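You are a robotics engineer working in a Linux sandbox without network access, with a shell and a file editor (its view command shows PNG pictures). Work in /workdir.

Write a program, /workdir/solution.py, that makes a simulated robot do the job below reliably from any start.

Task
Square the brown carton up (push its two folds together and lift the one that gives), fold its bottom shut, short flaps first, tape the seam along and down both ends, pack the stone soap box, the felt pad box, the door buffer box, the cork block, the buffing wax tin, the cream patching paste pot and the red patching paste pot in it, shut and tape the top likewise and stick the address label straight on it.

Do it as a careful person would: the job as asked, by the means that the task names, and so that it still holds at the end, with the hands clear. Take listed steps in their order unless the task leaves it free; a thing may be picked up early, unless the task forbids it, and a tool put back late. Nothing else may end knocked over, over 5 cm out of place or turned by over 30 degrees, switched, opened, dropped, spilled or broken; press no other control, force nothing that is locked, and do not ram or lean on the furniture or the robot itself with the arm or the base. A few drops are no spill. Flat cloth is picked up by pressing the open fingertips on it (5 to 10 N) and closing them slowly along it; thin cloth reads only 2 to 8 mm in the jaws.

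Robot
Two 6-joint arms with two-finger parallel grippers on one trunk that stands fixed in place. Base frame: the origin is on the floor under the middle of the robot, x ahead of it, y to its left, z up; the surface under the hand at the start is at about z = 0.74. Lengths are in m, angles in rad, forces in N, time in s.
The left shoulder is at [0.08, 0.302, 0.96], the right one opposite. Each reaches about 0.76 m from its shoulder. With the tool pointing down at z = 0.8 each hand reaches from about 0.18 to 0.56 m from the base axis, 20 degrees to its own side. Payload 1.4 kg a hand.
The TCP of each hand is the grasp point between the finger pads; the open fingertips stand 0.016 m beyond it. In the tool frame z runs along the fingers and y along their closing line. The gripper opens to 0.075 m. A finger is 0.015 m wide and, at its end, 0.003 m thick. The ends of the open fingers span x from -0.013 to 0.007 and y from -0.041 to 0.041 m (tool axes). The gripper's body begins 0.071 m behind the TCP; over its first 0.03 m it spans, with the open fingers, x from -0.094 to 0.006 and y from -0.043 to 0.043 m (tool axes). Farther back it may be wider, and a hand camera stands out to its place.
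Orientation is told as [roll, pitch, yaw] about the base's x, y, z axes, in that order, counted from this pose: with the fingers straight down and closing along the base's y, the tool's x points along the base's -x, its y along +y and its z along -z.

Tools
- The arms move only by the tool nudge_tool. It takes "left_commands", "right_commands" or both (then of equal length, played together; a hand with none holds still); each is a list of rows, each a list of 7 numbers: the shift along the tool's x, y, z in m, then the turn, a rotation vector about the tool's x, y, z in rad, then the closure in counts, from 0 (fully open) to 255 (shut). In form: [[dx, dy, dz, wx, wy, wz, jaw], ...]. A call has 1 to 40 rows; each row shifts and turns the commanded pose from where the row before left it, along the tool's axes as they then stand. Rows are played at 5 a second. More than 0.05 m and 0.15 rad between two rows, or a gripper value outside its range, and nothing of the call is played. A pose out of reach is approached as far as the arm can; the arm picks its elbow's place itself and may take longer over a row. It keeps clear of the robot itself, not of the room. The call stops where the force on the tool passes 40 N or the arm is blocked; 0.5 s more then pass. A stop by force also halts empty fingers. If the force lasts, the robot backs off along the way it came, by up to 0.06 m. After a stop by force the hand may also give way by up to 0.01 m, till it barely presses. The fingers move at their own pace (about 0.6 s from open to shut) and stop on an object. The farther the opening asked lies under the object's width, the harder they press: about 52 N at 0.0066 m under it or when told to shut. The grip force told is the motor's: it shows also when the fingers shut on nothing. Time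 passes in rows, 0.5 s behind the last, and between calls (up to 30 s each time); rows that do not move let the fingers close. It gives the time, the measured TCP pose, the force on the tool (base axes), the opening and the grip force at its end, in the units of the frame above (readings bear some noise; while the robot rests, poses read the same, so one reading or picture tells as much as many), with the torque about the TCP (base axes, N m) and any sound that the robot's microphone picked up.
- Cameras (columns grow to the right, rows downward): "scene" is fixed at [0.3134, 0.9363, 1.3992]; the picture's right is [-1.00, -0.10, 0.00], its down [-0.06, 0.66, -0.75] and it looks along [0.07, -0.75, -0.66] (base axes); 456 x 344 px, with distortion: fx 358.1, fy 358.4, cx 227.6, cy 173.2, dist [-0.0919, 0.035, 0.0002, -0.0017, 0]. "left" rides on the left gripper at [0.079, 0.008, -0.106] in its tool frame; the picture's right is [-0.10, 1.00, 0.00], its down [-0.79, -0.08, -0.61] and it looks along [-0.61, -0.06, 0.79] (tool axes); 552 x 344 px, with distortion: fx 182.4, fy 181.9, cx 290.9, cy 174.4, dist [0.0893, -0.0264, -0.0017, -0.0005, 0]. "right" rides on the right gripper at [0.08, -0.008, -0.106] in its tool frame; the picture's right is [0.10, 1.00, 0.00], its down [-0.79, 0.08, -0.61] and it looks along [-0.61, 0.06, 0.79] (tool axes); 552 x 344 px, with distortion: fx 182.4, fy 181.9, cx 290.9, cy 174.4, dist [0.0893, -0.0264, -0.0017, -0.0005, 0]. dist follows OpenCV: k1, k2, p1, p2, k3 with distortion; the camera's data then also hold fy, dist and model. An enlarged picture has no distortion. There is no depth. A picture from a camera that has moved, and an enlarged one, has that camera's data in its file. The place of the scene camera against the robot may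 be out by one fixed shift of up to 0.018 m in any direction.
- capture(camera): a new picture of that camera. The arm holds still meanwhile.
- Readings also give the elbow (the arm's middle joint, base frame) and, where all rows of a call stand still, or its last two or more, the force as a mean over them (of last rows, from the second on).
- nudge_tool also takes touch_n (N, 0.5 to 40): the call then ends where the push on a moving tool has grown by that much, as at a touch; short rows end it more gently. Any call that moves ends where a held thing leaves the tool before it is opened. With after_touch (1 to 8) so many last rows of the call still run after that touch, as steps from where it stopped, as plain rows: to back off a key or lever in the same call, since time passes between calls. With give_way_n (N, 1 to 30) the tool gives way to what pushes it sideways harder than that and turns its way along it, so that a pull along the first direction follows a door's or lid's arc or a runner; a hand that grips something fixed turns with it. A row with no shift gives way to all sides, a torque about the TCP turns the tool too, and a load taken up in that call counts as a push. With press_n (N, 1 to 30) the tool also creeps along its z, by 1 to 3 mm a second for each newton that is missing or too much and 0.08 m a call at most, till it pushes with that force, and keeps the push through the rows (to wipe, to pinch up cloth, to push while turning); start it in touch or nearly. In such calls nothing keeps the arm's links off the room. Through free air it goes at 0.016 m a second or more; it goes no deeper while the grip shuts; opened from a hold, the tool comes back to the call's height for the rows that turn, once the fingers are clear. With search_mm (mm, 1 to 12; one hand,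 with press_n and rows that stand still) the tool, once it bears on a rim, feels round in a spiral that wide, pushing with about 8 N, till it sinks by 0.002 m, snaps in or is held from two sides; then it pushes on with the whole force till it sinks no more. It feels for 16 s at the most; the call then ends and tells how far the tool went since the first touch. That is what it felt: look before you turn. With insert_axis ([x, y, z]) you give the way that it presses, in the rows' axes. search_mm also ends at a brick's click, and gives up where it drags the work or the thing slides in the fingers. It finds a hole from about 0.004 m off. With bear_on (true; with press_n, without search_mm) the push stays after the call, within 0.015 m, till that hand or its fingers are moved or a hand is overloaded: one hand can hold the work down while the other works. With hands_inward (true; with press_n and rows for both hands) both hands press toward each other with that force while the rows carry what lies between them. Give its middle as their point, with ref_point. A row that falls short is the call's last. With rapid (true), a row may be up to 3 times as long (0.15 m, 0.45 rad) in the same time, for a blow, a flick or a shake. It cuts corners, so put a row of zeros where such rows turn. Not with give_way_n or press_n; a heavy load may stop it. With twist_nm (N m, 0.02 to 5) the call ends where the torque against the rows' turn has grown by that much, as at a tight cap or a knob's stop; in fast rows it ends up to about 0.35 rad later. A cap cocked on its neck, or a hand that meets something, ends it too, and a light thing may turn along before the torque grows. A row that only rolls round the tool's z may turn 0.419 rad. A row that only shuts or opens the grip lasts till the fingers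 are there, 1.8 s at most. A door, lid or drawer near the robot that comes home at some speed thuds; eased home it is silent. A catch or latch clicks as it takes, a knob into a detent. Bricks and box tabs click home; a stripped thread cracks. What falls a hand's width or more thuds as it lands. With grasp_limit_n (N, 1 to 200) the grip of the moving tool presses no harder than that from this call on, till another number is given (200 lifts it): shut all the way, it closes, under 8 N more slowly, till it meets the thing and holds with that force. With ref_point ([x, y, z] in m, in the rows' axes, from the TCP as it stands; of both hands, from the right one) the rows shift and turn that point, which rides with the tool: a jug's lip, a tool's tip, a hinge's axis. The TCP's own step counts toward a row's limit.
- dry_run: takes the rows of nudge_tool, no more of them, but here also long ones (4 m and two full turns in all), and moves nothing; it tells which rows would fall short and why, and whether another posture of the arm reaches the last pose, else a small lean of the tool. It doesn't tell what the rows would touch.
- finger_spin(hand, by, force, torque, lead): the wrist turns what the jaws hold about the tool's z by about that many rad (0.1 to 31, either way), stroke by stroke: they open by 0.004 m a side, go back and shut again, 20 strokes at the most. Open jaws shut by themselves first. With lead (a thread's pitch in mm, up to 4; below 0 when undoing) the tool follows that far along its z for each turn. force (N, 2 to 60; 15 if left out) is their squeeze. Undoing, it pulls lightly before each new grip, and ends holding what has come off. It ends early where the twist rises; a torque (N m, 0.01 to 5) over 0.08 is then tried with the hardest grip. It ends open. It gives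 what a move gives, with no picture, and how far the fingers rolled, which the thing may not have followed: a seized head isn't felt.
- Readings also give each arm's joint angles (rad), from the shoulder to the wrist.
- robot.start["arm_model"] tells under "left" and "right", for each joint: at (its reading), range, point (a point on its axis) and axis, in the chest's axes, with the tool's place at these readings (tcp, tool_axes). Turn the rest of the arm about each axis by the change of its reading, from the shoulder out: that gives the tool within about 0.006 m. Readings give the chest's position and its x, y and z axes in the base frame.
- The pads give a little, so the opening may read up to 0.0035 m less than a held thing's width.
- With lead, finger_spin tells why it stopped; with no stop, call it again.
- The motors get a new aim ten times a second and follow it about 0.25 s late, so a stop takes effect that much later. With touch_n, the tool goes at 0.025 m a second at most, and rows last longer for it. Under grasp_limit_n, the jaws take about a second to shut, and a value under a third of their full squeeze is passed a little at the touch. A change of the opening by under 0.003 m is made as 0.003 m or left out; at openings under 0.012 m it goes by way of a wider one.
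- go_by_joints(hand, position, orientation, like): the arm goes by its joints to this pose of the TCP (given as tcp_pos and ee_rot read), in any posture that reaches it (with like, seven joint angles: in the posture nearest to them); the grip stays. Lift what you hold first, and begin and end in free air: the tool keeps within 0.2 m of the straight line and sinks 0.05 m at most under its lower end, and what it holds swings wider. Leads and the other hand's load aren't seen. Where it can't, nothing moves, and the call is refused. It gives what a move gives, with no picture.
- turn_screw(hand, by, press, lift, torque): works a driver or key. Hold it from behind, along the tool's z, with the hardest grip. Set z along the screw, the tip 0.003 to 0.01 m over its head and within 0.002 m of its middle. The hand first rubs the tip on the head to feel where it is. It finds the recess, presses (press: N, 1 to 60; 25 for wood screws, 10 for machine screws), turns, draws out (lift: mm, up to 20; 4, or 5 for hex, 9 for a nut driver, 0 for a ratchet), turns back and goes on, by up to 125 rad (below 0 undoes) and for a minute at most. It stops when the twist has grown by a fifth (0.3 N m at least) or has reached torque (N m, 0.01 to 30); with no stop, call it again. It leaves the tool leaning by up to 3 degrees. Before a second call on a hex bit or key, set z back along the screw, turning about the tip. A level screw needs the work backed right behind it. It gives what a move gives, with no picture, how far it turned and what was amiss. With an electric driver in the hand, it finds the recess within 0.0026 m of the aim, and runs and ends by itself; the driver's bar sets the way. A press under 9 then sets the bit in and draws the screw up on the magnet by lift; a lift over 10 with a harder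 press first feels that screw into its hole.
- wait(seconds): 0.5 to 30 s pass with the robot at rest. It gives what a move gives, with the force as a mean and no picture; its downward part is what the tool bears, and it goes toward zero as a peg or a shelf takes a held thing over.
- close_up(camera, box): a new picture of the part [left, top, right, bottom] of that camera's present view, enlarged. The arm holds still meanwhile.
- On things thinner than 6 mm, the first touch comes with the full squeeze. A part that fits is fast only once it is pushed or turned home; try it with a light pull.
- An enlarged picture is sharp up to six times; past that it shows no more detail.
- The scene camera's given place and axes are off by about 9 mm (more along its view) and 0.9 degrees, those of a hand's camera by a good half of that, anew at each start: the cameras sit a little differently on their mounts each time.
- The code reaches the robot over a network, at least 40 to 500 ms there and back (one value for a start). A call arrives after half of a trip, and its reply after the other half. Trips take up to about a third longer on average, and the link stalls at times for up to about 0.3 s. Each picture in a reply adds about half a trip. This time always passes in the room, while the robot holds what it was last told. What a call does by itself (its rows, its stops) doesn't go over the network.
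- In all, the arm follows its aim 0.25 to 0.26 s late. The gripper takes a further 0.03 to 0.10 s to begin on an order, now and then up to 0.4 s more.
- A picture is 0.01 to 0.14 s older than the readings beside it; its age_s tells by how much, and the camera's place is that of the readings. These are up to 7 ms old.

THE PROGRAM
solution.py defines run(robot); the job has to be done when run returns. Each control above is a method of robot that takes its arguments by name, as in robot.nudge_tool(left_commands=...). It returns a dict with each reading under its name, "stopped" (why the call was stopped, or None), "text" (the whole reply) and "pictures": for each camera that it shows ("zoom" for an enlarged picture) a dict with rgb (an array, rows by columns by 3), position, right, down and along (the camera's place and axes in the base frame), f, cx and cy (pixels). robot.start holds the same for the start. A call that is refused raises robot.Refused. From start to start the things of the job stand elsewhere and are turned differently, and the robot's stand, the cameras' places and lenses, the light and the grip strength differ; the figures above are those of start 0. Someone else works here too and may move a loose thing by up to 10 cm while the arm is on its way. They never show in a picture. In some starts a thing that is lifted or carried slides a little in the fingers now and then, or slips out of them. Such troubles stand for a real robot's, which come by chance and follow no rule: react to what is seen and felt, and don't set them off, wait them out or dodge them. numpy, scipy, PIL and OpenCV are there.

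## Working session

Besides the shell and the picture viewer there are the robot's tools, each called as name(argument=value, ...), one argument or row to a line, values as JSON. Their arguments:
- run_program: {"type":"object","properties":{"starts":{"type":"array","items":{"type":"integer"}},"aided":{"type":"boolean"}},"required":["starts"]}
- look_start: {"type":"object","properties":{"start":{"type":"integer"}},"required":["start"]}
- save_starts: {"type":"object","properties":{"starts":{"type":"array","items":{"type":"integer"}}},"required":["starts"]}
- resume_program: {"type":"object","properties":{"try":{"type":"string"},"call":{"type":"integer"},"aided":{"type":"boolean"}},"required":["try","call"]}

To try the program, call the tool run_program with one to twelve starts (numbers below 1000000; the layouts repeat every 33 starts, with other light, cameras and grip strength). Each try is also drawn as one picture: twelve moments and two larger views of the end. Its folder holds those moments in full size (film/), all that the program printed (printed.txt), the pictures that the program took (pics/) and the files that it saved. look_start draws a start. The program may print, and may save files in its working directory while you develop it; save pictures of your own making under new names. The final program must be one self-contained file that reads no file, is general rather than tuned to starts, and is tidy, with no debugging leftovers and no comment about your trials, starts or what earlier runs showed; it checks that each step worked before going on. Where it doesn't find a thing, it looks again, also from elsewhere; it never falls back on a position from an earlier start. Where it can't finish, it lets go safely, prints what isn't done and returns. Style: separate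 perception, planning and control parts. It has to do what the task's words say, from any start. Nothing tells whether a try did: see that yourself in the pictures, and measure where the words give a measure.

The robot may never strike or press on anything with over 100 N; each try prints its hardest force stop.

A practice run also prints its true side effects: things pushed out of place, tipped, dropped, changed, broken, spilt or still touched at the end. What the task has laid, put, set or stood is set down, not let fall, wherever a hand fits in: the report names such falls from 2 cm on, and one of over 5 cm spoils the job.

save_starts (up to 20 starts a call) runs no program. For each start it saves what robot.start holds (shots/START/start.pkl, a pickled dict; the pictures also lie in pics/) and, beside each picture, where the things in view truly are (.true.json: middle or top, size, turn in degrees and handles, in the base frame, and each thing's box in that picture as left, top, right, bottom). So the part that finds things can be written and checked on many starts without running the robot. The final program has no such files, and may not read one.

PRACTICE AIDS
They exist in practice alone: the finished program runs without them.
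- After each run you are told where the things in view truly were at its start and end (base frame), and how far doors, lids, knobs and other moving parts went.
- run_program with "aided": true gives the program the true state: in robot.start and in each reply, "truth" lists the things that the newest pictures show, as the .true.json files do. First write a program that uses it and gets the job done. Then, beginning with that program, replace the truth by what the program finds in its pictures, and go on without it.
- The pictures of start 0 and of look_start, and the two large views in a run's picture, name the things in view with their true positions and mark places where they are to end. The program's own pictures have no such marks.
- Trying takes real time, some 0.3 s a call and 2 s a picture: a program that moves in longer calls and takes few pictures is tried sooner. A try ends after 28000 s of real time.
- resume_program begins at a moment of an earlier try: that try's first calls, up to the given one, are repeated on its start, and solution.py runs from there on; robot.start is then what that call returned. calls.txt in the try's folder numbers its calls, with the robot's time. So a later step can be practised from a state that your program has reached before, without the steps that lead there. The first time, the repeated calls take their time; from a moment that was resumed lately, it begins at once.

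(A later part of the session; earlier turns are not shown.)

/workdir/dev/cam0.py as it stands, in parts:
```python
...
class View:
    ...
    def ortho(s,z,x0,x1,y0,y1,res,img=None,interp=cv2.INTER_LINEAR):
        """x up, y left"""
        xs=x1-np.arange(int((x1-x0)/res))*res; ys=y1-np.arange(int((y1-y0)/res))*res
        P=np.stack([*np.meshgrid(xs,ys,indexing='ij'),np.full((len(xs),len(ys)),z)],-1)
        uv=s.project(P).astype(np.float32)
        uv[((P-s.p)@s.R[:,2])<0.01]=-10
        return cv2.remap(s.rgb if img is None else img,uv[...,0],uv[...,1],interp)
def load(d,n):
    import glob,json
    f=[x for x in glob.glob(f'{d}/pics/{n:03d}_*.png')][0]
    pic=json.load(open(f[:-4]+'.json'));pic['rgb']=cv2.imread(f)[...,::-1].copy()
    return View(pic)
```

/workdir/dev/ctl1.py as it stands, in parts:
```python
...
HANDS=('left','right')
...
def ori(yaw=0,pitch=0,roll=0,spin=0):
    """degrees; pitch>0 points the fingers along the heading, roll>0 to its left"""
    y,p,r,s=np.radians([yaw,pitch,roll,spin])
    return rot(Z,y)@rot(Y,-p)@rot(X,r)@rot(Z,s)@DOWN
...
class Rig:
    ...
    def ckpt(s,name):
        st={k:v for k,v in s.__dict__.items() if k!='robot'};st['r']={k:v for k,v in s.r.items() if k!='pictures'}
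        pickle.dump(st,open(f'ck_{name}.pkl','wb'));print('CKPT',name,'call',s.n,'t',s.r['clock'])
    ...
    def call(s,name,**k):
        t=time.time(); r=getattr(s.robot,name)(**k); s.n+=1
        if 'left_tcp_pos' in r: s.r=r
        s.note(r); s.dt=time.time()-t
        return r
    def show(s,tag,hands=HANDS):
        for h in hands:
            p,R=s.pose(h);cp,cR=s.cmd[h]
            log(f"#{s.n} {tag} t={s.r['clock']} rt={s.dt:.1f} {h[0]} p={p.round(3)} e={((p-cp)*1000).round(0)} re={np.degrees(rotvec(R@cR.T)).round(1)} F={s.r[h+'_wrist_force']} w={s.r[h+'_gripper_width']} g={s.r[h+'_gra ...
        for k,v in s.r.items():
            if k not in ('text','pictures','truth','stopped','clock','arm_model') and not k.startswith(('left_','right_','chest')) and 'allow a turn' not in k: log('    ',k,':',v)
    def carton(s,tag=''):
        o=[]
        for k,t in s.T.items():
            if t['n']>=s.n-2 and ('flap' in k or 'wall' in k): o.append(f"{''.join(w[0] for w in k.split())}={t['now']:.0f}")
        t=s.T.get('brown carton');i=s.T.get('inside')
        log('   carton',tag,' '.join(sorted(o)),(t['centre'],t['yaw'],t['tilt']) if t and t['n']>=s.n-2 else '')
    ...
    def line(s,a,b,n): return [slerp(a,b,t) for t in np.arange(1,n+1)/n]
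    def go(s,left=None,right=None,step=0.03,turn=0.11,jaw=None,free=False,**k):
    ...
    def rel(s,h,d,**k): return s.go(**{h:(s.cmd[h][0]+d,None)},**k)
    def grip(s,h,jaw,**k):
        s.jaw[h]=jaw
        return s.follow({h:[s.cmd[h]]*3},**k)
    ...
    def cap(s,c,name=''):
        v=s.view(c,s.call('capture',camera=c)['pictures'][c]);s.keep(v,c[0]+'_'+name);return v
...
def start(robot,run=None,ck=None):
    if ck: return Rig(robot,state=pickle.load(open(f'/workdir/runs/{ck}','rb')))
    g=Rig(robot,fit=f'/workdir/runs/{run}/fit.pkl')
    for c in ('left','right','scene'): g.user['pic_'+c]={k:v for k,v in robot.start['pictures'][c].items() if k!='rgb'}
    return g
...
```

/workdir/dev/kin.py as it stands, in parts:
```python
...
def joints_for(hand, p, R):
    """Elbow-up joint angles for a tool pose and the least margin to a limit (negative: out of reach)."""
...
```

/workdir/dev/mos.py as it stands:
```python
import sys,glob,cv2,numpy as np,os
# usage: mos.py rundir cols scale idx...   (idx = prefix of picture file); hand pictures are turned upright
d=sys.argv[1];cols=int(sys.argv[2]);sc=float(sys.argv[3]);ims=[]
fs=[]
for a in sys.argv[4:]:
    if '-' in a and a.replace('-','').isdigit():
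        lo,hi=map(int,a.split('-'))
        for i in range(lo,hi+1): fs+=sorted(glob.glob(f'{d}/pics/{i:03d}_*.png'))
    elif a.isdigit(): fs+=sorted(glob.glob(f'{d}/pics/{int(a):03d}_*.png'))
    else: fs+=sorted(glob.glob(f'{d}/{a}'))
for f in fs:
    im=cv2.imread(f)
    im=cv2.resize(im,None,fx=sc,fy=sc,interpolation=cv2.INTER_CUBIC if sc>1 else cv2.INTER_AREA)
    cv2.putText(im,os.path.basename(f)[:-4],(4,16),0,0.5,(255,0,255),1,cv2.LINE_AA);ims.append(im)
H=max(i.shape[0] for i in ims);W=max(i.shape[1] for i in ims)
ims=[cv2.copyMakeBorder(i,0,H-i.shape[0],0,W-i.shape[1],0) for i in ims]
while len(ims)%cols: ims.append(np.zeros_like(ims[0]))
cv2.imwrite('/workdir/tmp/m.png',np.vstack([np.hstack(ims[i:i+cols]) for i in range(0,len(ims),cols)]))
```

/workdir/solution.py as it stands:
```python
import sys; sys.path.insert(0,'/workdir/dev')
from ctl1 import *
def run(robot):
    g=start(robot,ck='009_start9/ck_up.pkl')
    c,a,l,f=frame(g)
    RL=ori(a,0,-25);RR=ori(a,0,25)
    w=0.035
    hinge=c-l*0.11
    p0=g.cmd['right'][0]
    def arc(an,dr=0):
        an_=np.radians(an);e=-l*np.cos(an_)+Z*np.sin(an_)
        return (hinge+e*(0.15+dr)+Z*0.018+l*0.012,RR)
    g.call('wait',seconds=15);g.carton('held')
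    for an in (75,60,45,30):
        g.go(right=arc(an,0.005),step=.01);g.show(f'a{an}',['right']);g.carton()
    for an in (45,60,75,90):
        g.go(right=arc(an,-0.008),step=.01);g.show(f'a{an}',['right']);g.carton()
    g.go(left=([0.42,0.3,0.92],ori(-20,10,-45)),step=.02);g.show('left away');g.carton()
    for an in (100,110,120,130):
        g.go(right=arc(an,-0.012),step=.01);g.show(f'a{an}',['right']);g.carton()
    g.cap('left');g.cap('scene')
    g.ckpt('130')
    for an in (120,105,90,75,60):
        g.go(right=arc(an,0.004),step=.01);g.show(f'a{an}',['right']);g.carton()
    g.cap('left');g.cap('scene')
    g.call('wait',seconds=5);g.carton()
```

View /workdir/start0/pics/000_scene.png

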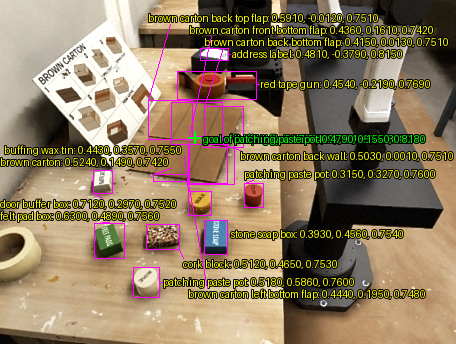

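```bash
cd /workdir; ls runs/010_start9 runs/010_start9/v runs/010_start9/film; cat runs/010_start9/log.txt | tail -40; python3 -c "
import pickle
s=pickle.load(open('shots/9/start.pkl','rb'))
print(s.keys())
"; ls shots/9 shots/9/pics; cat shots/9/pics/*scene.true.json | head -c 6000
```

```text
runs/010_start9:
calls.txt
ck_130.pkl
film
film.png
log.txt
pics
printed.txt
solution.py
v

runs/010_start9/film:
00_24s.png
01_29s.png
02_40s.png
03_46s.png
04_61s.png
05_67s.png
06_79s.png
07_85s.png
08_85s.png
09_91s.png
10_100s.png
11_100s.png

runs/010_start9/v:
053_l_.pkl
053_l_.png
054_s_.pkl
054_s_.png
060_l_.pkl
060_l_.png
061_s_.pkl
061_s_.png
   carton  bw=110 lbf=0 ltf=0 lw=70 rbf=0 rw=70 ([0.476, 0.017, 0.742], -92.0, 0)
#41 a60 t=65.7 rt=3.0 r p=[ 0.472 -0.158  0.887] e=[ 1. -1. -5.] re=[-0.3  0.2 -0.1] F=[8.6, 1.7, 0.7] w=0.035 g=0.1
   carton  bw=126 lbf=0 ltf=0 lw=54 rbf=0 rw=54 ([0.476, 0.018, 0.742], -93.0, 0)
#42 a45 t=67.5 rt=2.1 r p=[ 0.47  -0.189  0.868] e=[-0.  0. -0.] re=[-0.2  0.  -0.1] F=[-0.5, 0.2, 2.2] w=0.035 g=0.0
   carton  bw=134 lbf=0 ltf=0 lw=46 rbf=0 rw=46 ([0.476, 0.018, 0.742], -93.0, 0)
#43 a30 t=69.3 rt=3.0 r p=[ 0.47  -0.214  0.837] e=[ 1. -0.  2.] re=[-0.2 -0.2 -0. ] F=[0.0, -0.2, 3.1] w=0.035 g=0.2
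   carton  bw=146 lbf=0 ltf=0 lw=34 rbf=0 rw=34 ([0.476, 0.018, 0.742], -93.0, 0)
#44 a45 t=71.1 rt=2.2 r p=[ 0.469 -0.182  0.852] e=[-1. -1. -7.] re=[-0.1  0.9 -0. ] F=[1.6, -1.2, -3.1] w=0.035 g=0.4
   carton  bw=140 lbf=0 ltf=0 lw=40 rbf=0 rtf=0 rw=40 ([0.476, 0.018, 0.742], -93.0, 0)
#45 a60 t=72.7 rt=2.0 r p=[ 0.47  -0.156  0.876] e=[-1. -5. -5.] re=[-0.8  0.7  0.2] F=[0.8, -1.7, -2.4] w=0.0352 g=1.4
   carton  bw=126 lbf=0 ltf=0 lw=54 rbf=0 rtf=0 rw=54 ([0.476, 0.018, 0.742], -92.0, 0)
#46 a75 t=74.3 rt=2.9 r p=[ 0.471 -0.122  0.895] e=[-1. -6. -0.] re=[-0.6  0.5 -0.2] F=[-7.0, -4.2, -0.1] w=0.0354 g=2.5
   carton  bw=111 lbf=0 ltf=0 lw=69 rbf=0 rtf=0 rw=69 ([0.476, 0.017, 0.742], -92.0, 0)
#47 a90 t=75.9 rt=2.4 r p=[ 0.473 -0.083  0.905] e=[-1. -3.  5.] re=[-0.3 -0.2  0.2] F=[-10.2, -4.7, 0.3] w=0.0352 g=0.9
   carton  bw=94 lbf=0 ltf=0 lw=86 rbf=0 rw=86 ([0.477, 0.017, 0.743], -92.0, 1)
  !! limit left 11 [0.   0.   0.   0.04 0.   0.  ]
  !! limit left 12 [0.   0.   0.   0.15 0.   0.  ]
  !! limit left 13 [0.   0.   0.   0.15 0.   0.  ]
#48 left away t=79.3 rt=5.2 l p=[0.448 0.308 0.908] e=[ 28.   8. -12.] re=[ 2.5 -8.2  0.3] F=[-8.0, -4.3, -1.5] w=0.0 g=39.4
#48 left away t=79.3 rt=5.2 r p=[ 0.473 -0.083  0.905] e=[-0. -3.  5.] re=[-0.2 -0.1 -0. ] F=[-10.2, -3.3, 0.6] w=0.0352 g=0.4
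   carton  bbf=0 btf=0 bw=95 lbf=0 ltf=0 lw=86 rbf=0 rtf=-0 rw=85 ([0.477, 0.018, 0.742], -92.0, 0)
#49 a100 t=81.0 rt=2.8 r p=[ 0.474 -0.057  0.906] e=[-0. -1. 12.] re=[ 0.3 -0.4 -0.2] F=[-8.8, -5.1, 2.8] w=0.0352 g=1.3
   carton  bbf=0 btf=0 bw=87 lbf=0 ltf=0 lw=86 rbf=0 rtf=-0 rw=93 ([0.478, 0.024, 0.742], -92.0, 0)
#50 a110 t=82.4 rt=2.3 r p=[ 0.475 -0.031  0.901] e=[ 0.  2. 14.] re=[ 1.  -0.6  0.1] F=[-7.7, -4.4, 2.1] w=0.0352 g=1.3
   carton  bbf=0 btf=0 bw=76 rbf=0 rtf=-0 rw=104 ([0.478, 0.024, 0.742], -92.0, 0)
#51 a120 t=83.8 rt=2.2 r p=[ 0.476 -0.007  0.892] e=[ 0.  4. 14.] re=[ 1.6 -0.8  0.1] F=[-3.8, -3.3, 2.9] w=0.0352 g=0.0
   carton  bbf=0 btf=0 bw=64 rbf=0 rtf=-0 rw=116 ([0.478, 0.024, 0.742], -92.0, 0)
#52 a130 t=85.2 rt=2.4 r p=[0.478 0.014 0.877] e=[ 1.  5. 14.] re=[ 1.9 -0.7  0.1] F=[-10.6, -4.3, 0.5] w=0.0352 g=0.5
   carton  bbf=0 btf=0 bw=53 rbf=0 rtf=-0 rw=127 ([0.478, 0.024, 0.742], -92.0, 0)
#55 a120 t=87.1 rt=2.8 r p=[ 0.479 -0.001  0.887] e=[ 3.  2. -4.] re=[ 1.1  0.1 -0. ] F=[2.1, 1.8, -1.4] w=0.035 g=0.1
   carton  bbf=0 btf=0 bw=59 rbf=0 rtf=-0 rw=121 ([0.478, 0.024, 0.742], -92.0, 0)
#56 a105 t=88.9 rt=2.8 r p=[ 0.477 -0.039  0.902] e=[ 2.  1. -5.] re=[ 0.4  0.3 -0.2] F=[10.7, 3.7, 2.0] w=0.035 g=0.4
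   carton  bbf=0 btf=0 bw=75 rbf=0 rtf=-0 rw=105 ([0.478, 0.024, 0.742], -92.0, 0)
#57 a90 t=90.8 rt=2.2 r p=[ 0.475 -0.079  0.906] e=[ 2.  1. -6.] re=[ 0.2  0.3 -0. ] F=[9.9, 2.1, 1.1] w=0.035 g=0.1
   carton  bbf=0 btf=0 bw=91 rbf=0 rtf=-0 rw=89 ([0.478, 0.024, 0.742], -92.0, 0)
#58 a75 t=92.6 rt=2.6 r p=[ 0.472 -0.12   0.9  ] e=[-0. -0. -7.] re=[-0.5  0.4 -0.1] F=[10.9, 1.6, 1.3] w=0.035 g=0.0
   carton  bbf=0 btf=0 bw=110 rbf=0 rtf=-0 rw=71 ([0.478, 0.024, 0.742], -92.0, 0)
#59 a60 t=94.4 rt=2.2 r p=[ 0.47  -0.158  0.885] e=[-1. -1. -6.] re=[-0.1  0.4 -0.2] F=[7.7, 1.0, -0.6] w=0.035 g=0.1
   carton  bbf=0 btf=0 bw=120 rbf=0 rtf=-0 rw=60 ([0.478, 0.024, 0.742], -92.0, 0)
   carton  bbf=0 btf=0 bw=120 rbf=0 rtf=-0 rw=60 ([0.478, 0.024, 0.742], -92.0, 0)
dict_keys(['stopped', 'text', 'clock', 'left_tcp_pos', 'left_ee_rot', 'left_wrist_force', 'left_moment', 'left_gripper_width', 'left_grasp_force', 'left_joint angles', 'left_elbow', 'right_tcp_pos', 'right_ee_rot', 'right_wrist_force', 'right_moment', 'right_gripper_width', 'right_grasp_force', 'right_joint angles', 'right_elbow', 'chest position', 'chest axes', 'pictures', 'arm_model'])
shots/9:
pics
start.pkl

shots/9/pics:
000_left.json
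000_left.png
000_left.true.json
000_right.json
000_right.png
000_right.true.json
000_scene.json
000_scene.png
000_scene.true.json
{"time_s": 0.0, "things": [{"name": "brown carton", "centre": [0.498, -0.03, 0.742], "size": [0.22, 0.101, 0.004], "yaw": -98.0, "tilt": 0, "foot_top_z": [0.74, 0.743]}, {"name": "stone soap box", "centre": [0.429, 0.272, 0.754], "size": [0.075, 0.048, 0.028], "yaw": -140.0, "tilt": 0, "foot_top_z": [0.74, 0.768], "box": [158, 127, 178, 143]}, {"name": "brown carton inside", "top": [0.454, -0.024, 0.818], "size": [0.208, 0.138], "yaw": -98.0}, {"name": "felt pad box", "centre": [0.559, 0.254, 0.756], "size": [0.062, 0.045, 0.032], "yaw": 136.0, "tilt": 0, "foot_top_z": [0.74, 0.772], "box": [190, 121, 207, 135]}, {"name": "door buffer box", "centre": [0.51, 0.42, 0.752], "size": [0.055, 0.04, 0.025], "yaw": 135.0, "tilt": 0, "foot_top_z": [0.74, 0.765], "box": [168, 107, 182, 118]}, {"name": "cork block", "centre": [0.682, 0.232, 0.753], "size": [0.045, 0.07, 0.026], "yaw": 36.0, "tilt": 0, "foot_top_z": [0.74, 0.766], "box": [217, 117, 235, 130]}, {"name": "buffing wax tin", "centre": [0.374, 0.162, 0.755], "size": [0.054, 0.054, 0.03], "yaw": 38.0, "tilt": 0, "foot_top_z": [0.74, 0.77], "box": [156, 146, 171, 159]}, {"name": "patching paste pot", "centre": [0.417, 0.404, 0.76], "size": [0.046, 0.046, 0.04], "yaw": 57.0, "tilt": 0, "foot_top_z": [0.74, 0.78], "box": [151, 117, 162, 124]}, {"name": "patching paste pot", "centre": [0.702, 0.341, 0.76], "size": [0.046, 0.046, 0.04], "yaw": -101.0, "tilt": 0, "foot_top_z": [0.74, 0.78], "box": [215, 104, 225, 116]}, {"name": "address label", "centre": [0.611, -0.557, 0.815], "size": [0.076, 0.114, 0.0], "yaw": -79.0, "tilt": 0, "foot_top_z": [0.814, 0.816], "box": [312, 246, 364, 292]}, {"name":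 "brown carton front bottom flap", "centre": [0.41, -0.018, 0.742], "handles": [[0.386, 0.022, 0.742]], "moves": "turns", "axis": [0.14, 0.99, 0.0], "pivot": [0.448, -0.023, 0.742], "now": 0.0, "shut_open": [90.0, 0.0], "box": [173, 164, 201, 205]}, {"name": "brown carton back bottom flap", "centre": [0.389, -0.166, 0.751], "handles": [[0.355, -0.198, 0.751]], "moves": "turns", "axis": [-0.14, -0.99, 0.0], "pivot": [0.427, -0.172, 0.751], "now": 0.0, "shut_open": [90.0, 0.0], "box": [181, 184, 221, 239]}, {"name": "brown carton left bottom flap", "centre": [0.419, 0.016, 0.748], "handles": [[0.386, -0.003, 0.749]], "moves": "turns", "axis": [-0.14, -0.99, 0.03], "pivot": [0.457, 0.011, 0.748], "now": 0.0, "shut_open": [90.0, 0.0], "box": [174, 159, 203, 189]}, {"name": "brown carton back wall", "centre": [0.477, -0.179, 0.751], "moves": "turns", "axis": [-0.99, 0.14, 0.0], "pivot": [0.462, -0.288, 0.749], "now": 178.0, "shut_open": [90.0, 0.0], "box": [202, 178, 253, 233]}, {"name": "brown carton left wall", "centre": [0.503, 0.005, 0.748], "moves": "turns", "axis": [-0.99, 0.14, 0.0], "pivot": [0.493, -0.07, 0.749], "now": 2.0, "shut_open": [90.0, 0.0], "box": [194, 153, 228, 184]}, {"name": "brown carton right wall", "centre": [0.472, -0.214, 0.744], "moves": "turns", "axis": [-0.99, 0.14, 0.0], "pivot": [0.483, -0.139, 0.743], "now": 2.0, "shut_open": [90.0, 0.0], "box": [223, 225, 252, 233]}]}
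```

```bash
cd /workdir; ls runs/003_start8/pics runs/004_start0/pics | head -120; ls tmp; cat runs/004_start0/solution.py | head -80
```

```text
runs/003_start8/pics:
000_left.json
000_left.png
000_right.json
000_right.png
000_scene.json
000_scene.png
001_zoom.json
001_zoom.png
002_zoom.json
002_zoom.png
003_zoom.json
003_zoom.png
004_zoom.json
004_zoom.png
005_zoom.json
005_zoom.png
006_zoom.json
006_zoom.png
007_zoom.json
007_zoom.png
008_zoom.json
008_zoom.png

runs/004_start0/pics:
000_left.json
000_left.png
000_right.json
000_right.png
000_scene.json
000_scene.png
005_right.json
005_right.png
006_left.json
006_left.png
029_right.json
029_right.png
030_zoom.json
030_zoom.png
033_right.json
033_right.png
034_zoom.json
034_zoom.png
036_right.json
036_right.png
037_zoom.json
037_zoom.png
039_right.json
039_right.png
042_right.json
042_right.png
043_left.json
043_left.png
a.png
b.png
m.png
m2.png
mos0.png
mos1.png
mos2.png
s0_left.png
s0_right.png
s0_scene.png
import sys; sys.path.insert(0,'/workdir/dev')
from ctl0 import *
def run(robot):
    g=Rig(robot)
    g.go(right=([0.36,-0.22,0.97],ori(10,5)),left=([0.36,0.32,0.97],ori(0,5)));g.show('a')
    for i in range(3):
        g.go(right=g.cmd['right'],left=g.cmd['left']);g.show('hold')
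    g.cap('right');g.cap('left');g.show('cap')
    for d in ([0.005,0,0],[0.005,0,0],[0.005,0,0],[-0.005,0,0],[-0.005,0,0],[-0.005,0,0],[0,0,-.005],[0,0,-.005],[0,0,-.005],[0,0,.005],[0,0,.005],[0,0,.005],[0,.005,0],[0,.005,0],[0,.005,0],[0,-.005,0],[0,-.005,0],[0,-.005,0]):
        g.go(right=(g.cmd['right'][0]+d,None));g.show(str(d),['right'])
    g.go(right=([0.50,-0.22,0.93],ori(10,0)));g.show('b');g.cap('right')
    g.zoom('right',[180,0,400,150])
    g.go(right=([0.56,-0.22,0.86],ori(10,10)));g.show('b');g.cap('right')
    g.zoom('right',[180,0,400,150])
    g.go(right=([0.60,-0.2,0.84],ori(10,20)));g.show('b');g.cap('right')
    g.zoom('right',[180,0,400,150])
    g.go(right=([0.45,-0.22,0.95],ori(10,20)));g.show('b');g.cap('right')
    g.go(right=([0.42,-0.05,0.95],ori(30,20)),left=([0.42,0.2,0.95],ori(-20,20)));g.show('b');g.cap('right');g.cap('left')
    g.save()
```

```bash
cd /workdir; python3 dev/mos.py runs/004_start0 2 1.3 29 30 33 34 36 37; python3 dev/mos.py runs/004_start0 2 1.3 29 30 33 34 36 37; cp tmp/m.png tmp/a.png; python3 dev/mos.py runs/003_start8 3 1.0 1-8
```

```text
(no output)
```

View /workdir/tmp/a.png

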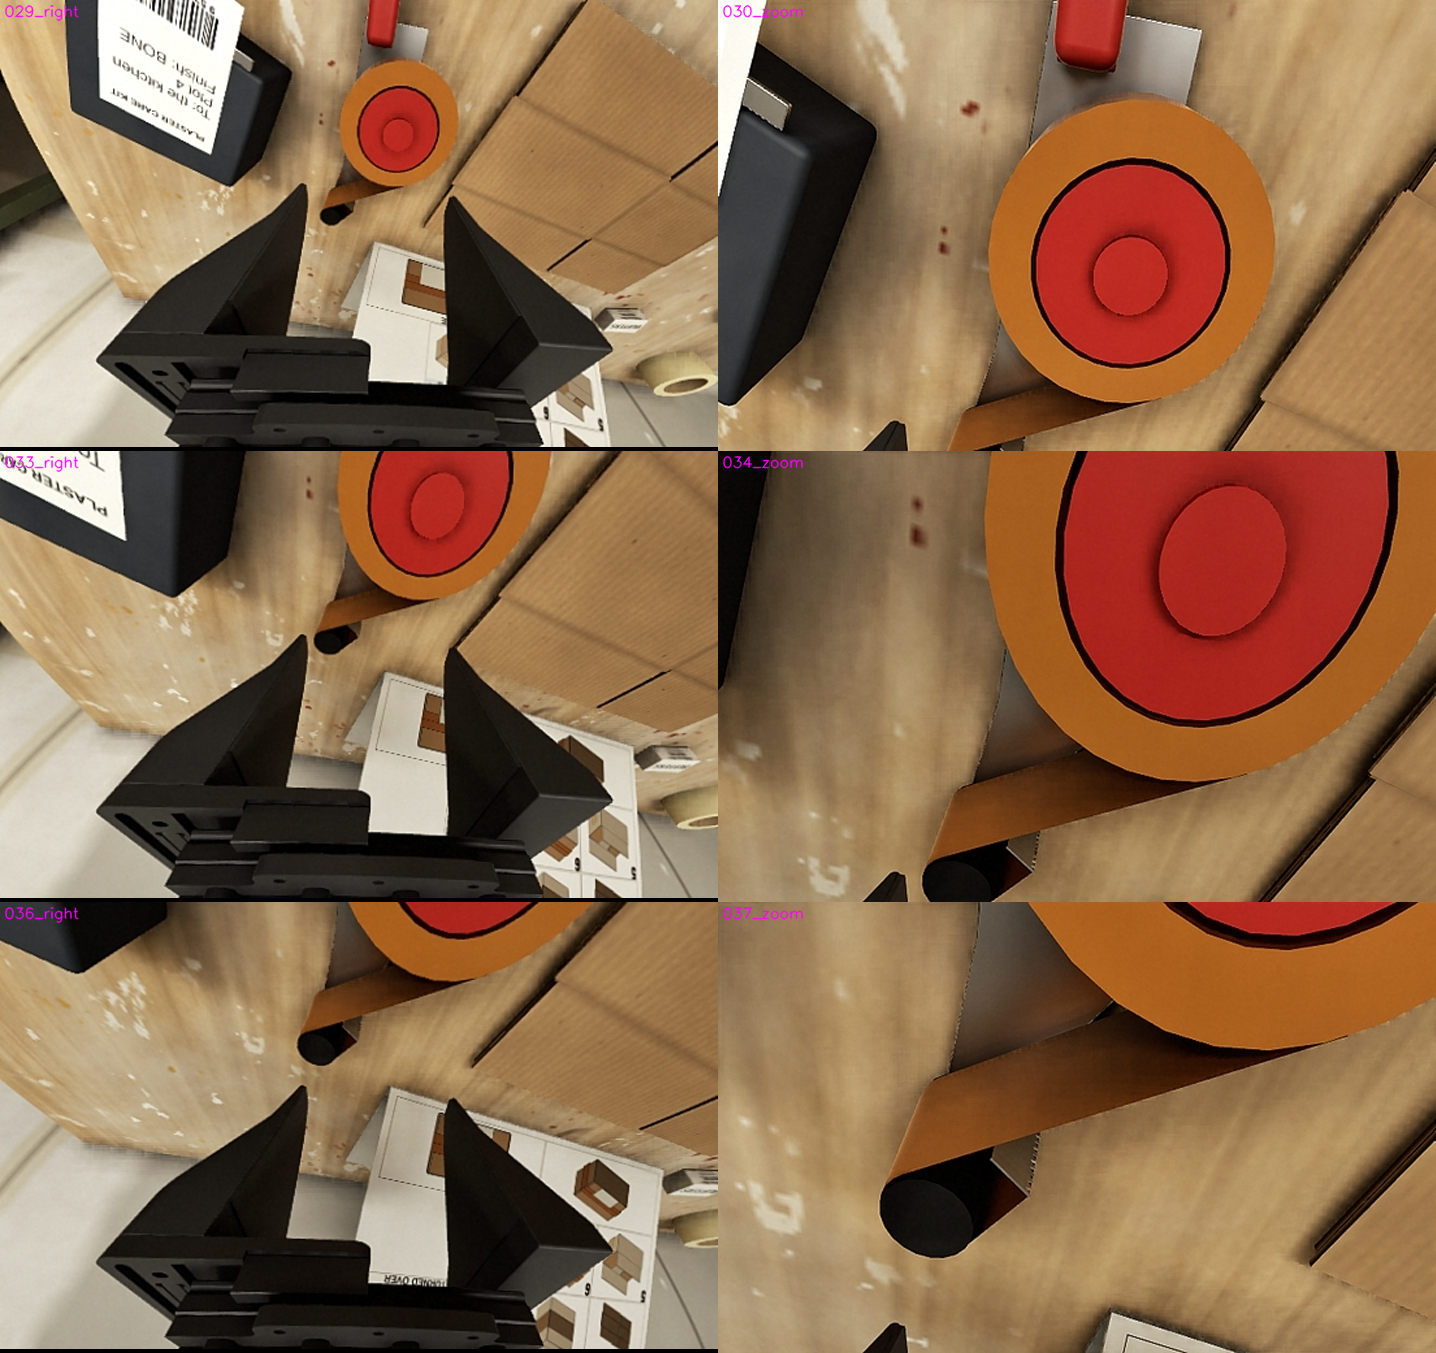

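View /workdir/tmp/m.png

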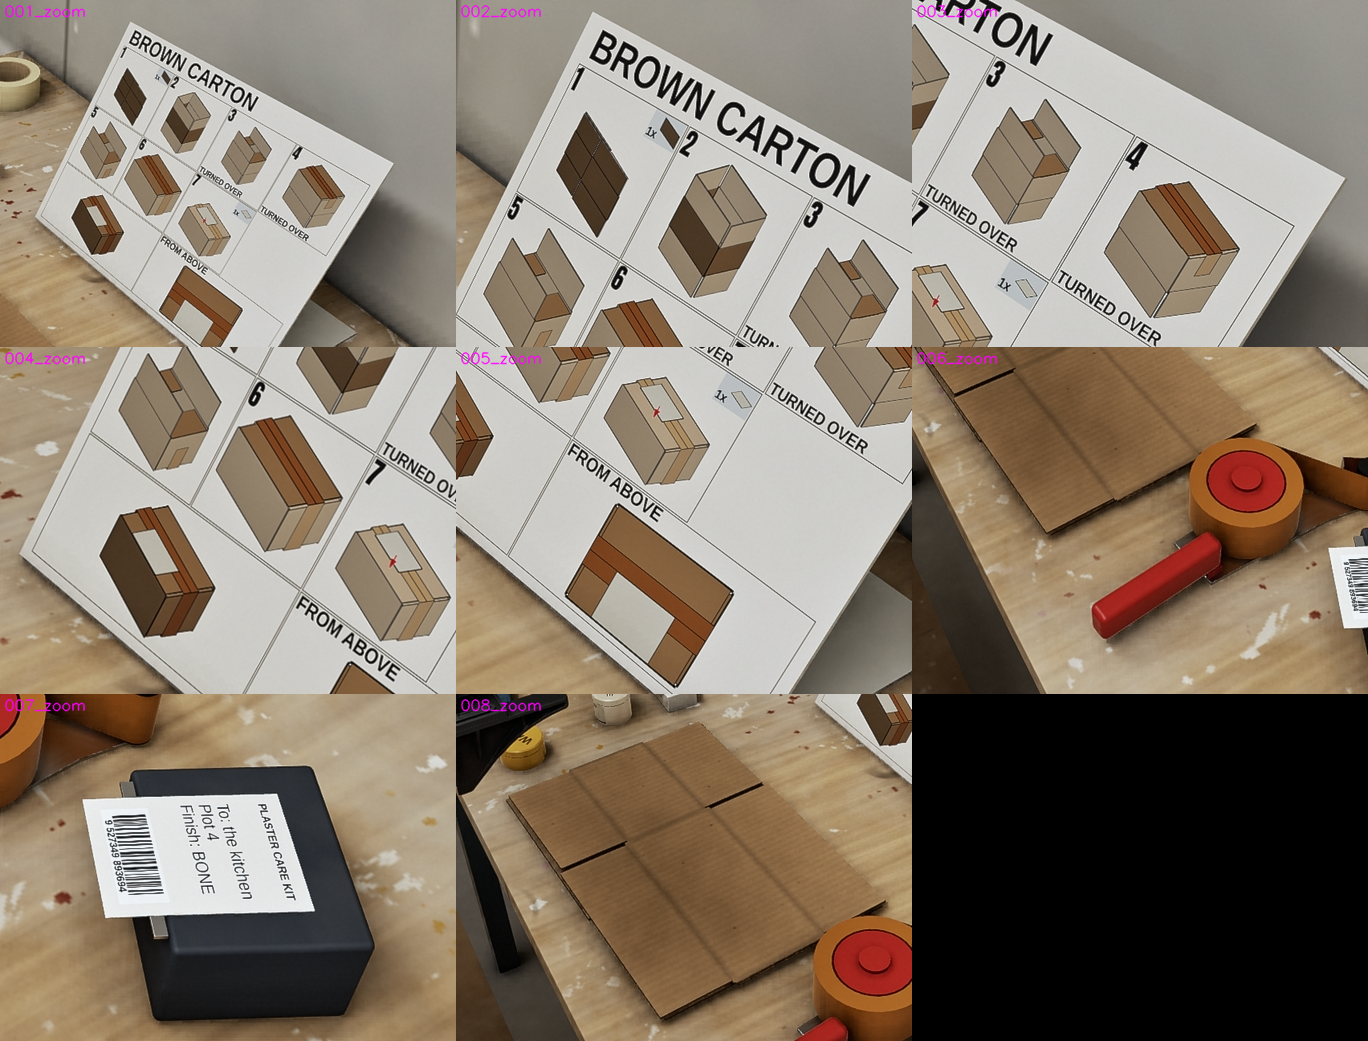

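```bash
cd /workdir/dev; cat > search_gun.py <<'EOF'
from ctl1 import *
def gun_pose(c,t,s,z,phi):
    ph=np.radians(phi);u=-Z*np.cos(ph)+t*np.sin(ph);w=-Z*np.sin(ph)-t*np.cos(ph)
    return np.array([c[0],c[1],z])+t*s,np.c_[u,w,np.cross(u,w)]
WP=[(-0.135,-0.05,5),(-0.125,0.012,5),(-0.06,0.012,-15),(0.11,0.012,-35),(0.1215,-0.07,-50),(0.1215,-0.06,-15)]
def score(c,yaw,Rg,top,hand='right',show=False):
    t=rot(Z,np.radians(yaw))@X;m=9
    for s,dz,phi in WP:
        p,R=gun_pose(c,t,s,top+dz,phi)
        q,mm=joints_for(hand,p+R@[-0.192,0.033,0],R@Rg);m=min(m,mm)
        if show: print(np.degrees(q).round(0),round(mm,2),(p+R@[-0.192,0.033,0]).round(2))
        if m<-0.3 and not show: break
    return m
if __name__=='__main__':
  for rev in (0,180):
    for b in (-20,0,10,20,30,40,50):
        Rg=ori(rev,b);out=[]
        for top in (0.914,0.845):
            best=[]
            for x in np.arange(0.36,0.56,0.04):
                for y in np.arange(-0.2,0.21,0.05):
                    for yaw in range(0,360,10):
                        best.append((round(score((x,y),yaw,Rg,top),2),round(x,2),round(y,2),yaw))
            best.sort(reverse=True);out.append([tuple(map(float,v)) for v in best[:2]]+[sum(v[0]>0.1 for v in best)])
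        print(rev,b,out,flush=True)
EOF
time python3 search_gun.py
```

```text
0 -20 [[(-0.3, 0.56, -0.1, 160.0), (-0.3, 0.52, -0.1, 160.0), np.int64(0)], [(-0.3, 0.52, -0.1, 160.0), (-0.3, 0.48, -0.1, 160.0), np.int64(0)]]
0 0 [[(-0.34, 0.36, -0.2, 50.0), (-0.37, 0.36, -0.15, 50.0), np.int64(0)], [(-0.3, 0.36, -0.2, 50.0), (-0.32, 0.44, -0.15, 30.0), np.int64(0)]]
0 10 [[(-0.14, 0.36, -0.05, 190.0), (-0.15, 0.4, -0.1, 180.0), np.int64(0)], [(-0.03, 0.36, -0.2, 170.0), (-0.14, 0.36, -0.15, 180.0), np.int64(0)]]
0 20 [[(-0.11, 0.44, -0.2, 160.0), (-0.18, 0.4, -0.15, 170.0), np.int64(0)], [(-0.03, 0.36, -0.2, 170.0), (-0.12, 0.36, -0.15, 180.0), np.int64(0)]]
0 30 [[(-0.23, 0.36, -0.05, 180.0), (-0.25, 0.4, -0.1, 170.0), np.int64(0)], [(-0.07, 0.36, -0.2, 170.0), (-0.21, 0.36, -0.15, 180.0), np.int64(0)]]
0 40 [[(-0.3, 0.52, -0.0, 70.0), (-0.3, 0.48, -0.2, 20.0), np.int64(0)], [(-0.21, 0.44, -0.2, 160.0), (-0.3, 0.52, -0.0, 70.0), np.int64(0)]]
0 50 [[(-0.3, 0.52, -0.2, 50.0), (-0.3, 0.4, -0.1, 140.0), np.int64(0)], [(-0.3, 0.56, -0.0, 20.0), (-0.3, 0.52, -0.2, 50.0), np.int64(0)]]
180 -20 [[(0.68, 0.48, -0.1, 130.0), (0.67, 0.48, -0.05, 130.0), np.int64(187)], [(0.76, 0.52, -0.05, 130.0), (0.74, 0.52, -0.1, 130.0), np.int64(224)]]
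180 0 [[(0.84, 0.48, 0.1, 130.0), (0.81, 0.56, -0.05, 110.0), np.int64(316)], [(0.7, 0.52, 0.1, 130.0), (0.67, 0.56, 0.1, 130.0), np.int64(221)]]
180 10 [[(0.65, 0.56, 0.1, 130.0), (0.64, 0.44, 0.2, 140.0), np.int64(269)], [(0.52, 0.52, 0.2, 140.0), (0.5, 0.48, 0.2, 140.0), np.int64(86)]]
180 20 [[(0.45, 0.52, 0.2, 140.0), (0.44, 0.56, 0.15, 130.0), np.int64(70)], [(0.32, 0.56, 0.15, 130.0), (0.3, 0.52, 0.2, 140.0), np.int64(14)]]
180 30 [[(0.24, 0.56, 0.15, 130.0), (0.23, 0.52, 0.2, 140.0), np.int64(7)], [(0.1, 0.56, 0.15, 130.0), (0.09, 0.52, 0.2, 140.0), np.int64(0)]]
180 40 [[(0.06, 0.56, 0.15, 130.0), (0.05, 0.52, 0.2, 140.0), np.int64(0)], [(-0.04, 0.56, 0.15, 130.0), (-0.06, 0.52, 0.2, 140.0), np.int64(0)]]
180 50 [[(-0.04, 0.56, 0.15, 130.0), (-0.07, 0.52, 0.2, 140.0), np.int64(0)], [(-0.12, 0.52, 0.2, 140.0), (-0.14, 0.56, 0.15, 130.0), np.int64(0)]]
real	0m8.939s
user	0m8.745s
sys	0m0.130s
```

```bash
cd /workdir/dev; cat > layouts.py <<'EOF'
import pickle,json,glob,sys
from cam0 import *
X0,X1,Y0,Y1,RES=0.1,1.0,-0.75,0.8,0.004
ims=[]
for s in range(33):
    st=pickle.load(open(f'../shots/{s}/start.pkl','rb'))
    o=View(st['pictures']['scene']).ortho(0.74,X0,X1,Y0,Y1,RES)[...,::-1].copy()
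    px=lambda p:(int((Y1-p[1])/RES),int((X1-p[0])/RES))
    for x in (0.2,0.4,0.6,0.8): cv2.line(o,px((x,Y0)),px((x,Y0+.04)),(255,255,0),1);cv2.line(o,px((x,Y1)),px((x,Y1-.04)),(255,255,0),1);cv2.circle(o,px((x,0)),2,(255,255,0),-1)
    cv2.putText(o,str(s),(4,16),0,0.6,(255,0,255),2)
    ims.append(o)
while len(ims)%4: ims.append(ims[0]*0)
for k in range(0,36,20):
    cv2.imwrite(f'../tmp/lay{k//20}.png',np.vstack([np.hstack(ims[i:i+4]) for i in range(k,min(36,k+20),4)]))
for s in range(33):
    T={}
    for f in glob.glob(f'../shots/{s}/pics/*.true.json'):
        for t in json.load(open(f))['things']: T[t['name']]=t
    g=T.get('red tape gun',{}).get('centre');c=T['brown carton'];l=T.get('address label',{})
    print(s,'gun',g and g[:2],'carton',c['centre'][:2],c['yaw'],'label',l.get('centre',[0,0])[:2],l.get('yaw'), 'd',g and np.round(np.array(c['centre'][:2])-g[:2],2), g and l and np.round(np.array(l['centre'][:2])-g[:2],2))
EOF
python3 layouts.py
```

```text
0 gun [0.454, -0.219] carton [0.524, 0.149] -98.0 label [0.481, -0.379] -108.0 d [0.07 0.37] [ 0.03 -0.16]
1 gun None carton [0.435, 0.155] -90.0 label [0.51, -0.365] -90.0 d None NoneTraceback (most recent call last):
  File "/workdir/dev/layouts.py", line 19, in <module>
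    g=T.get('red tape gun',{}).get('centre');c=T['brown carton'];l=T.get('address label',{})
                                               ~^^^^^^^^^^^^^^^^
KeyError: 'brown carton'
```

View /workdir/tmp/lay0.png

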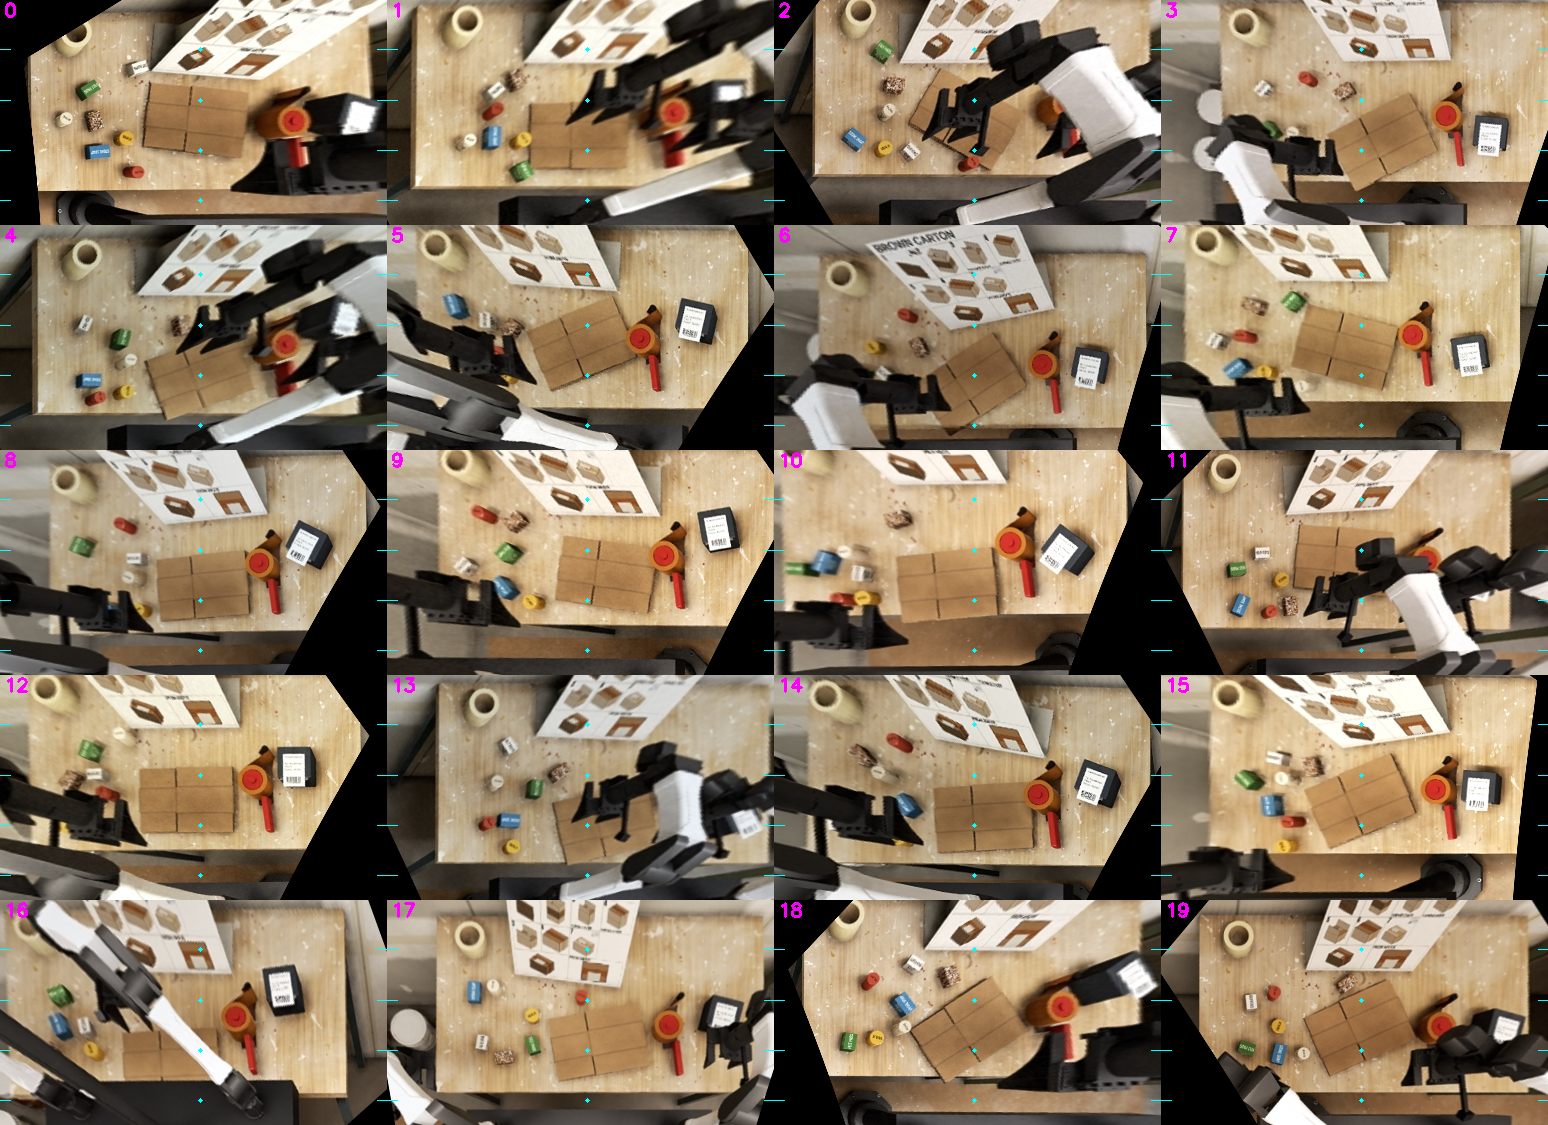

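```bash
cd /workdir; cat > solution.py <<'EOF'
import sys; sys.path.insert(0,'/workdir/dev')
from ctl1 import *
def run(robot):
    g=start(robot,ck='010_start9/ck_130.pkl')
    for h in HANDS: g.bias[h]*=0
    c=np.array([0.477,0.020,0.74]);a=-2;l=rot(Z,np.radians(a))@Y;f=rot(Z,np.radians(a))@X
    RR=ori(a,0,25)
    hinge=c-l*0.11
    def arc(an,dr=0,R=RR):
        an_=np.radians(an);e=-l*np.cos(an_)+Z*np.sin(an_)
        return (hinge+e*(0.15+dr)+Z*0.018+l*0.012,R)
    g.go(left=([0.40,0.33,1.0],ori(-30,20,0)),step=.03)
    for an in (140,148):
        g.go(right=arc(an,-0.005),step=.01);g.show(f'a{an}',['right']);g.carton()
    g.grip('right',0);g.carton('open')
    for i in range(5):
        g.rel('right',Z*0.03-l*0.01);g.carton(f'up{i}')
    g.call('wait',seconds=5);g.carton('5s')
    g.call('wait',seconds=20);g.carton('25s')
    g.cap('scene');g.cap('left')
    g.ckpt('sq')
EOF
```

```text
(no output)
```

resume_program(
  try="runs/010_start9",
  call=54,
  aided=true,
)

```text
start 9: the program ran to its end; ended at 125 s after 13 calls; force stops 0; side effects: none; picture: runs/011_start9/film.png
truly, at the start (base frame, m): brown carton middle [0.498, -0.03, 0.742], turned -98.0 degrees; stone soap box middle [0.429, 0.272, 0.754], turned -140.0 degrees; brown carton inside top [0.454, -0.024, 0.818], turned -98.0 degrees; felt pad box middle [0.559, 0.254, 0.756], turned 136.0 degrees; door buffer box middle [0.51, 0.42, 0.752], turned 135.0 degrees; cork block middle [0.682, 0.232, 0.753], turned 36.0 degrees; buffing wax tin middle [0.374, 0.162, 0.755], turned 38.0 degrees; patching paste pot middle [0.417, 0.404, 0.76], turned 57.0 degrees; patching paste pot middle [0.702, 0.341, 0.76], turned -101.0 degrees; address label middle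 [0.611, -0.557, 0.815], turned -79.0 degrees; brown carton front bottom flap middle [0.41, -0.018, 0.742], turned to 0.0 degrees (shut 90.0, open 0.0); brown carton back bottom flap middle [0.389, -0.166, 0.751], turned to 0.0 degrees (shut 90.0, open 0.0); brown carton left bottom flap middle [0.419, 0.016, 0.748], turned to 0.0 degrees (shut 90.0, open 0.0); brown carton back wall middle [0.477, -0.179, 0.751], turned to 178.0 degrees (shut 90.0, open 0.0); brown carton left wall middle [0.503, 0.005, 0.748], turned to 2.0 degrees (shut 90.0, open 0.0); brown carton right wall middle [0.472, -0.214, 0.744], turned to 2.0 degrees (shut 90.0, open 0.0)
truly, at the end (base frame, m): brown carton middle [0.482, 0.049, 0.742], turned -92.0 degrees; stone soap box middle [0.429, 0.272, 0.754], turned -140.0 degrees; felt pad box middle [0.559, 0.254, 0.756], turned 136.0 degrees; door buffer box middle [0.51, 0.42, 0.752], turned 135.0 degrees; cork block middle [0.682, 0.232, 0.753], turned 36.0 degrees; buffing wax tin middle [0.375, 0.202, 0.755], turned 35.0 degrees; patching paste pot middle [0.417, 0.404, 0.76], turned 57.0 degrees; patching paste pot middle [0.702, 0.341, 0.76], turned -101.0 degrees; address label middle [0.611, -0.557, 0.815], turned -79.0 degrees; brown carton back wall middle [0.482, 0.047, 0.895], turned to 90.6 degrees (shut 90.0, open 0.0); brown carton back top flap middle [0.571, 0.045, 0.895], turned to 0.0 degrees (shut 90.0, open 0.0); brown carton back bottom flap middle [0.394, 0.05, 0.895], turned to 0.0 degrees (shut 90.0, open 0.0); brown carton right wall middle [0.479, -0.064, 0.819], turned to 89.4 degrees (shut 90.0, open 0.0); brown carton right top flap middle [0.564, -0.066, 0.818], turned to 0.0 degrees (shut 90.0, open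 0.0); brown carton right bottom flap middle [0.394, -0.061, 0.818], turned to 0.0 degrees (shut 90.0, open 0.0); brown carton left wall middle [0.486, 0.16, 0.819], turned to 89.4 degrees (shut 90.0, open 0.0)
truly, parts that move: brown carton front bottom flap turns from 90 (shut) to 0 (open) degrees: 0 at the start, 0 to 0.2 on the way, 0.2 at the end; brown carton back bottom flap turns from 90 (shut) to 0 (open) degrees: 0 at the start, 0 to 0 on the way, 0 at the end; brown carton left bottom flap turns from 90 (shut) to 0 (open) degrees: 0 at the start, 0 to 1.3 on the way, 1.3 at the end; brown carton back wall turns from 90 (shut) to 0 (open) degrees: 178 at the start, 45 to 178 on the way, 90.6 at the end; brown carton left wall turns from 90 (shut) to 0 (open) degrees: 2 at the start, 2 to 135 on the way, 89.4 at the end; brown carton right wall turns from 90 (shut) to 0 (open) degrees: 2 at the start, 2 to 135 on the way, 89.4 at the end; brown carton left top flap turns from 90 (shut) to 0 (open) degrees: 0 at the start, 0 to 0 on the way, 0 at the end; brown carton right bottom flap turns from 90 (shut) to 0 (open) degrees: 0 at the start, 0 to 0 on the way, 0 at the end
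CKPT sq call 67 t 125.0
```

```bash
cd /workdir; cat runs/011_start9/log.txt;  python3 dev/mos.py runs/011_start9 2 1.3 'v/*.png'
```

```text
  !! limit left 0 [0.   0.   0.   0.05 0.   0.  ]
#56 a140 t=89.3 rt=2.1 r p=[0.479 0.031 0.865] e=[ 2. -2. 13.] re=[ 0.6 -0.6 -0.3] F=[-11.1, -7.5, 1.8] w=0.0352 g=0.3
   carton  bbf=0 btf=0 bw=45 fbf=0 rbf=0 rtf=0 rw=135 ([0.478, 0.025, 0.742], -92.0, 0)
#57 a148 t=90.7 rt=1.7 r p=[0.481 0.041 0.865] e=[ 3. -3. 30.] re=[ 1.2 -1.1 -0.5] F=[-6.5, -6.4, 8.0] w=0.035 g=0.0
   carton  bbf=0 btf=0 bw=45 fbf=0 lw=135 rbf=0 rtf=0 rw=135 ([0.48, 0.035, 0.742], -91.0, 0)
   carton open bbf=0 btf=0 bw=45 fbf=0 lw=135 rbf=0 rtf=0 rw=135 ([0.48, 0.035, 0.742], -91.0, 0)
   carton up0 bbf=0 btf=0 bw=48 fbf=0 lw=132 rbf=0 rtf=0 rw=132 ([0.48, 0.034, 0.742], -91.0, 0)
   carton up1 bbf=0 btf=0 bw=67 fbf=0 lw=113 rbf=0 rtf=0 rw=113 ([0.481, 0.047, 0.742], -92.0, 0)
  !! limit right 1 [0.   0.   0.   0.03 0.   0.  ]
  !! limit right 2 [0.   0.   0.   0.03 0.   0.  ]
   carton up2 bbf=0 btf=0 bw=75 fbf=0 lw=105 rbf=0 rtf=0 rw=105 ([0.483, 0.049, 0.742], -91.0, 0)
  !! limit right 0 [0.   0.   0.   0.06 0.   0.  ]
  !! limit right 1 [0.   0.   0.   0.09 0.   0.  ]
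  !! limit right 2 [0.   0.   0.   0.09 0.   0.  ]
   carton up3 bbf=0 btf=0 bw=90 fbf=0 lbf=1 lw=90 rbf=0 rtf=0 rw=90 ([0.482, 0.049, 0.742], -92.0, 0)
  !! limit right 0 [0.   0.   0.   0.12 0.   0.  ]
  !! limit right 1 [0.   0.   0.   0.15 0.   0.  ]
  !! limit right 2 [0.   0.   0.   0.15 0.   0.  ]
   carton up4 bbf=0 btf=0 bw=91 fbf=0 lbf=1 lw=89 rbf=0 rtf=0 rw=89 ([0.482, 0.049, 0.742], -92.0, 0)
   carton 5s bbf=0 btf=0 bw=91 lbf=1 ltf=0 lw=89 rbf=0 rtf=0 rw=89 ([0.482, 0.049, 0.742], -92.0, 0)
   carton 25s bbf=0 btf=0 bw=91 lbf=1 ltf=0 lw=89 rbf=0 rtf=0 rw=89 ([0.482, 0.049, 0.742], -92.0, 0)
```

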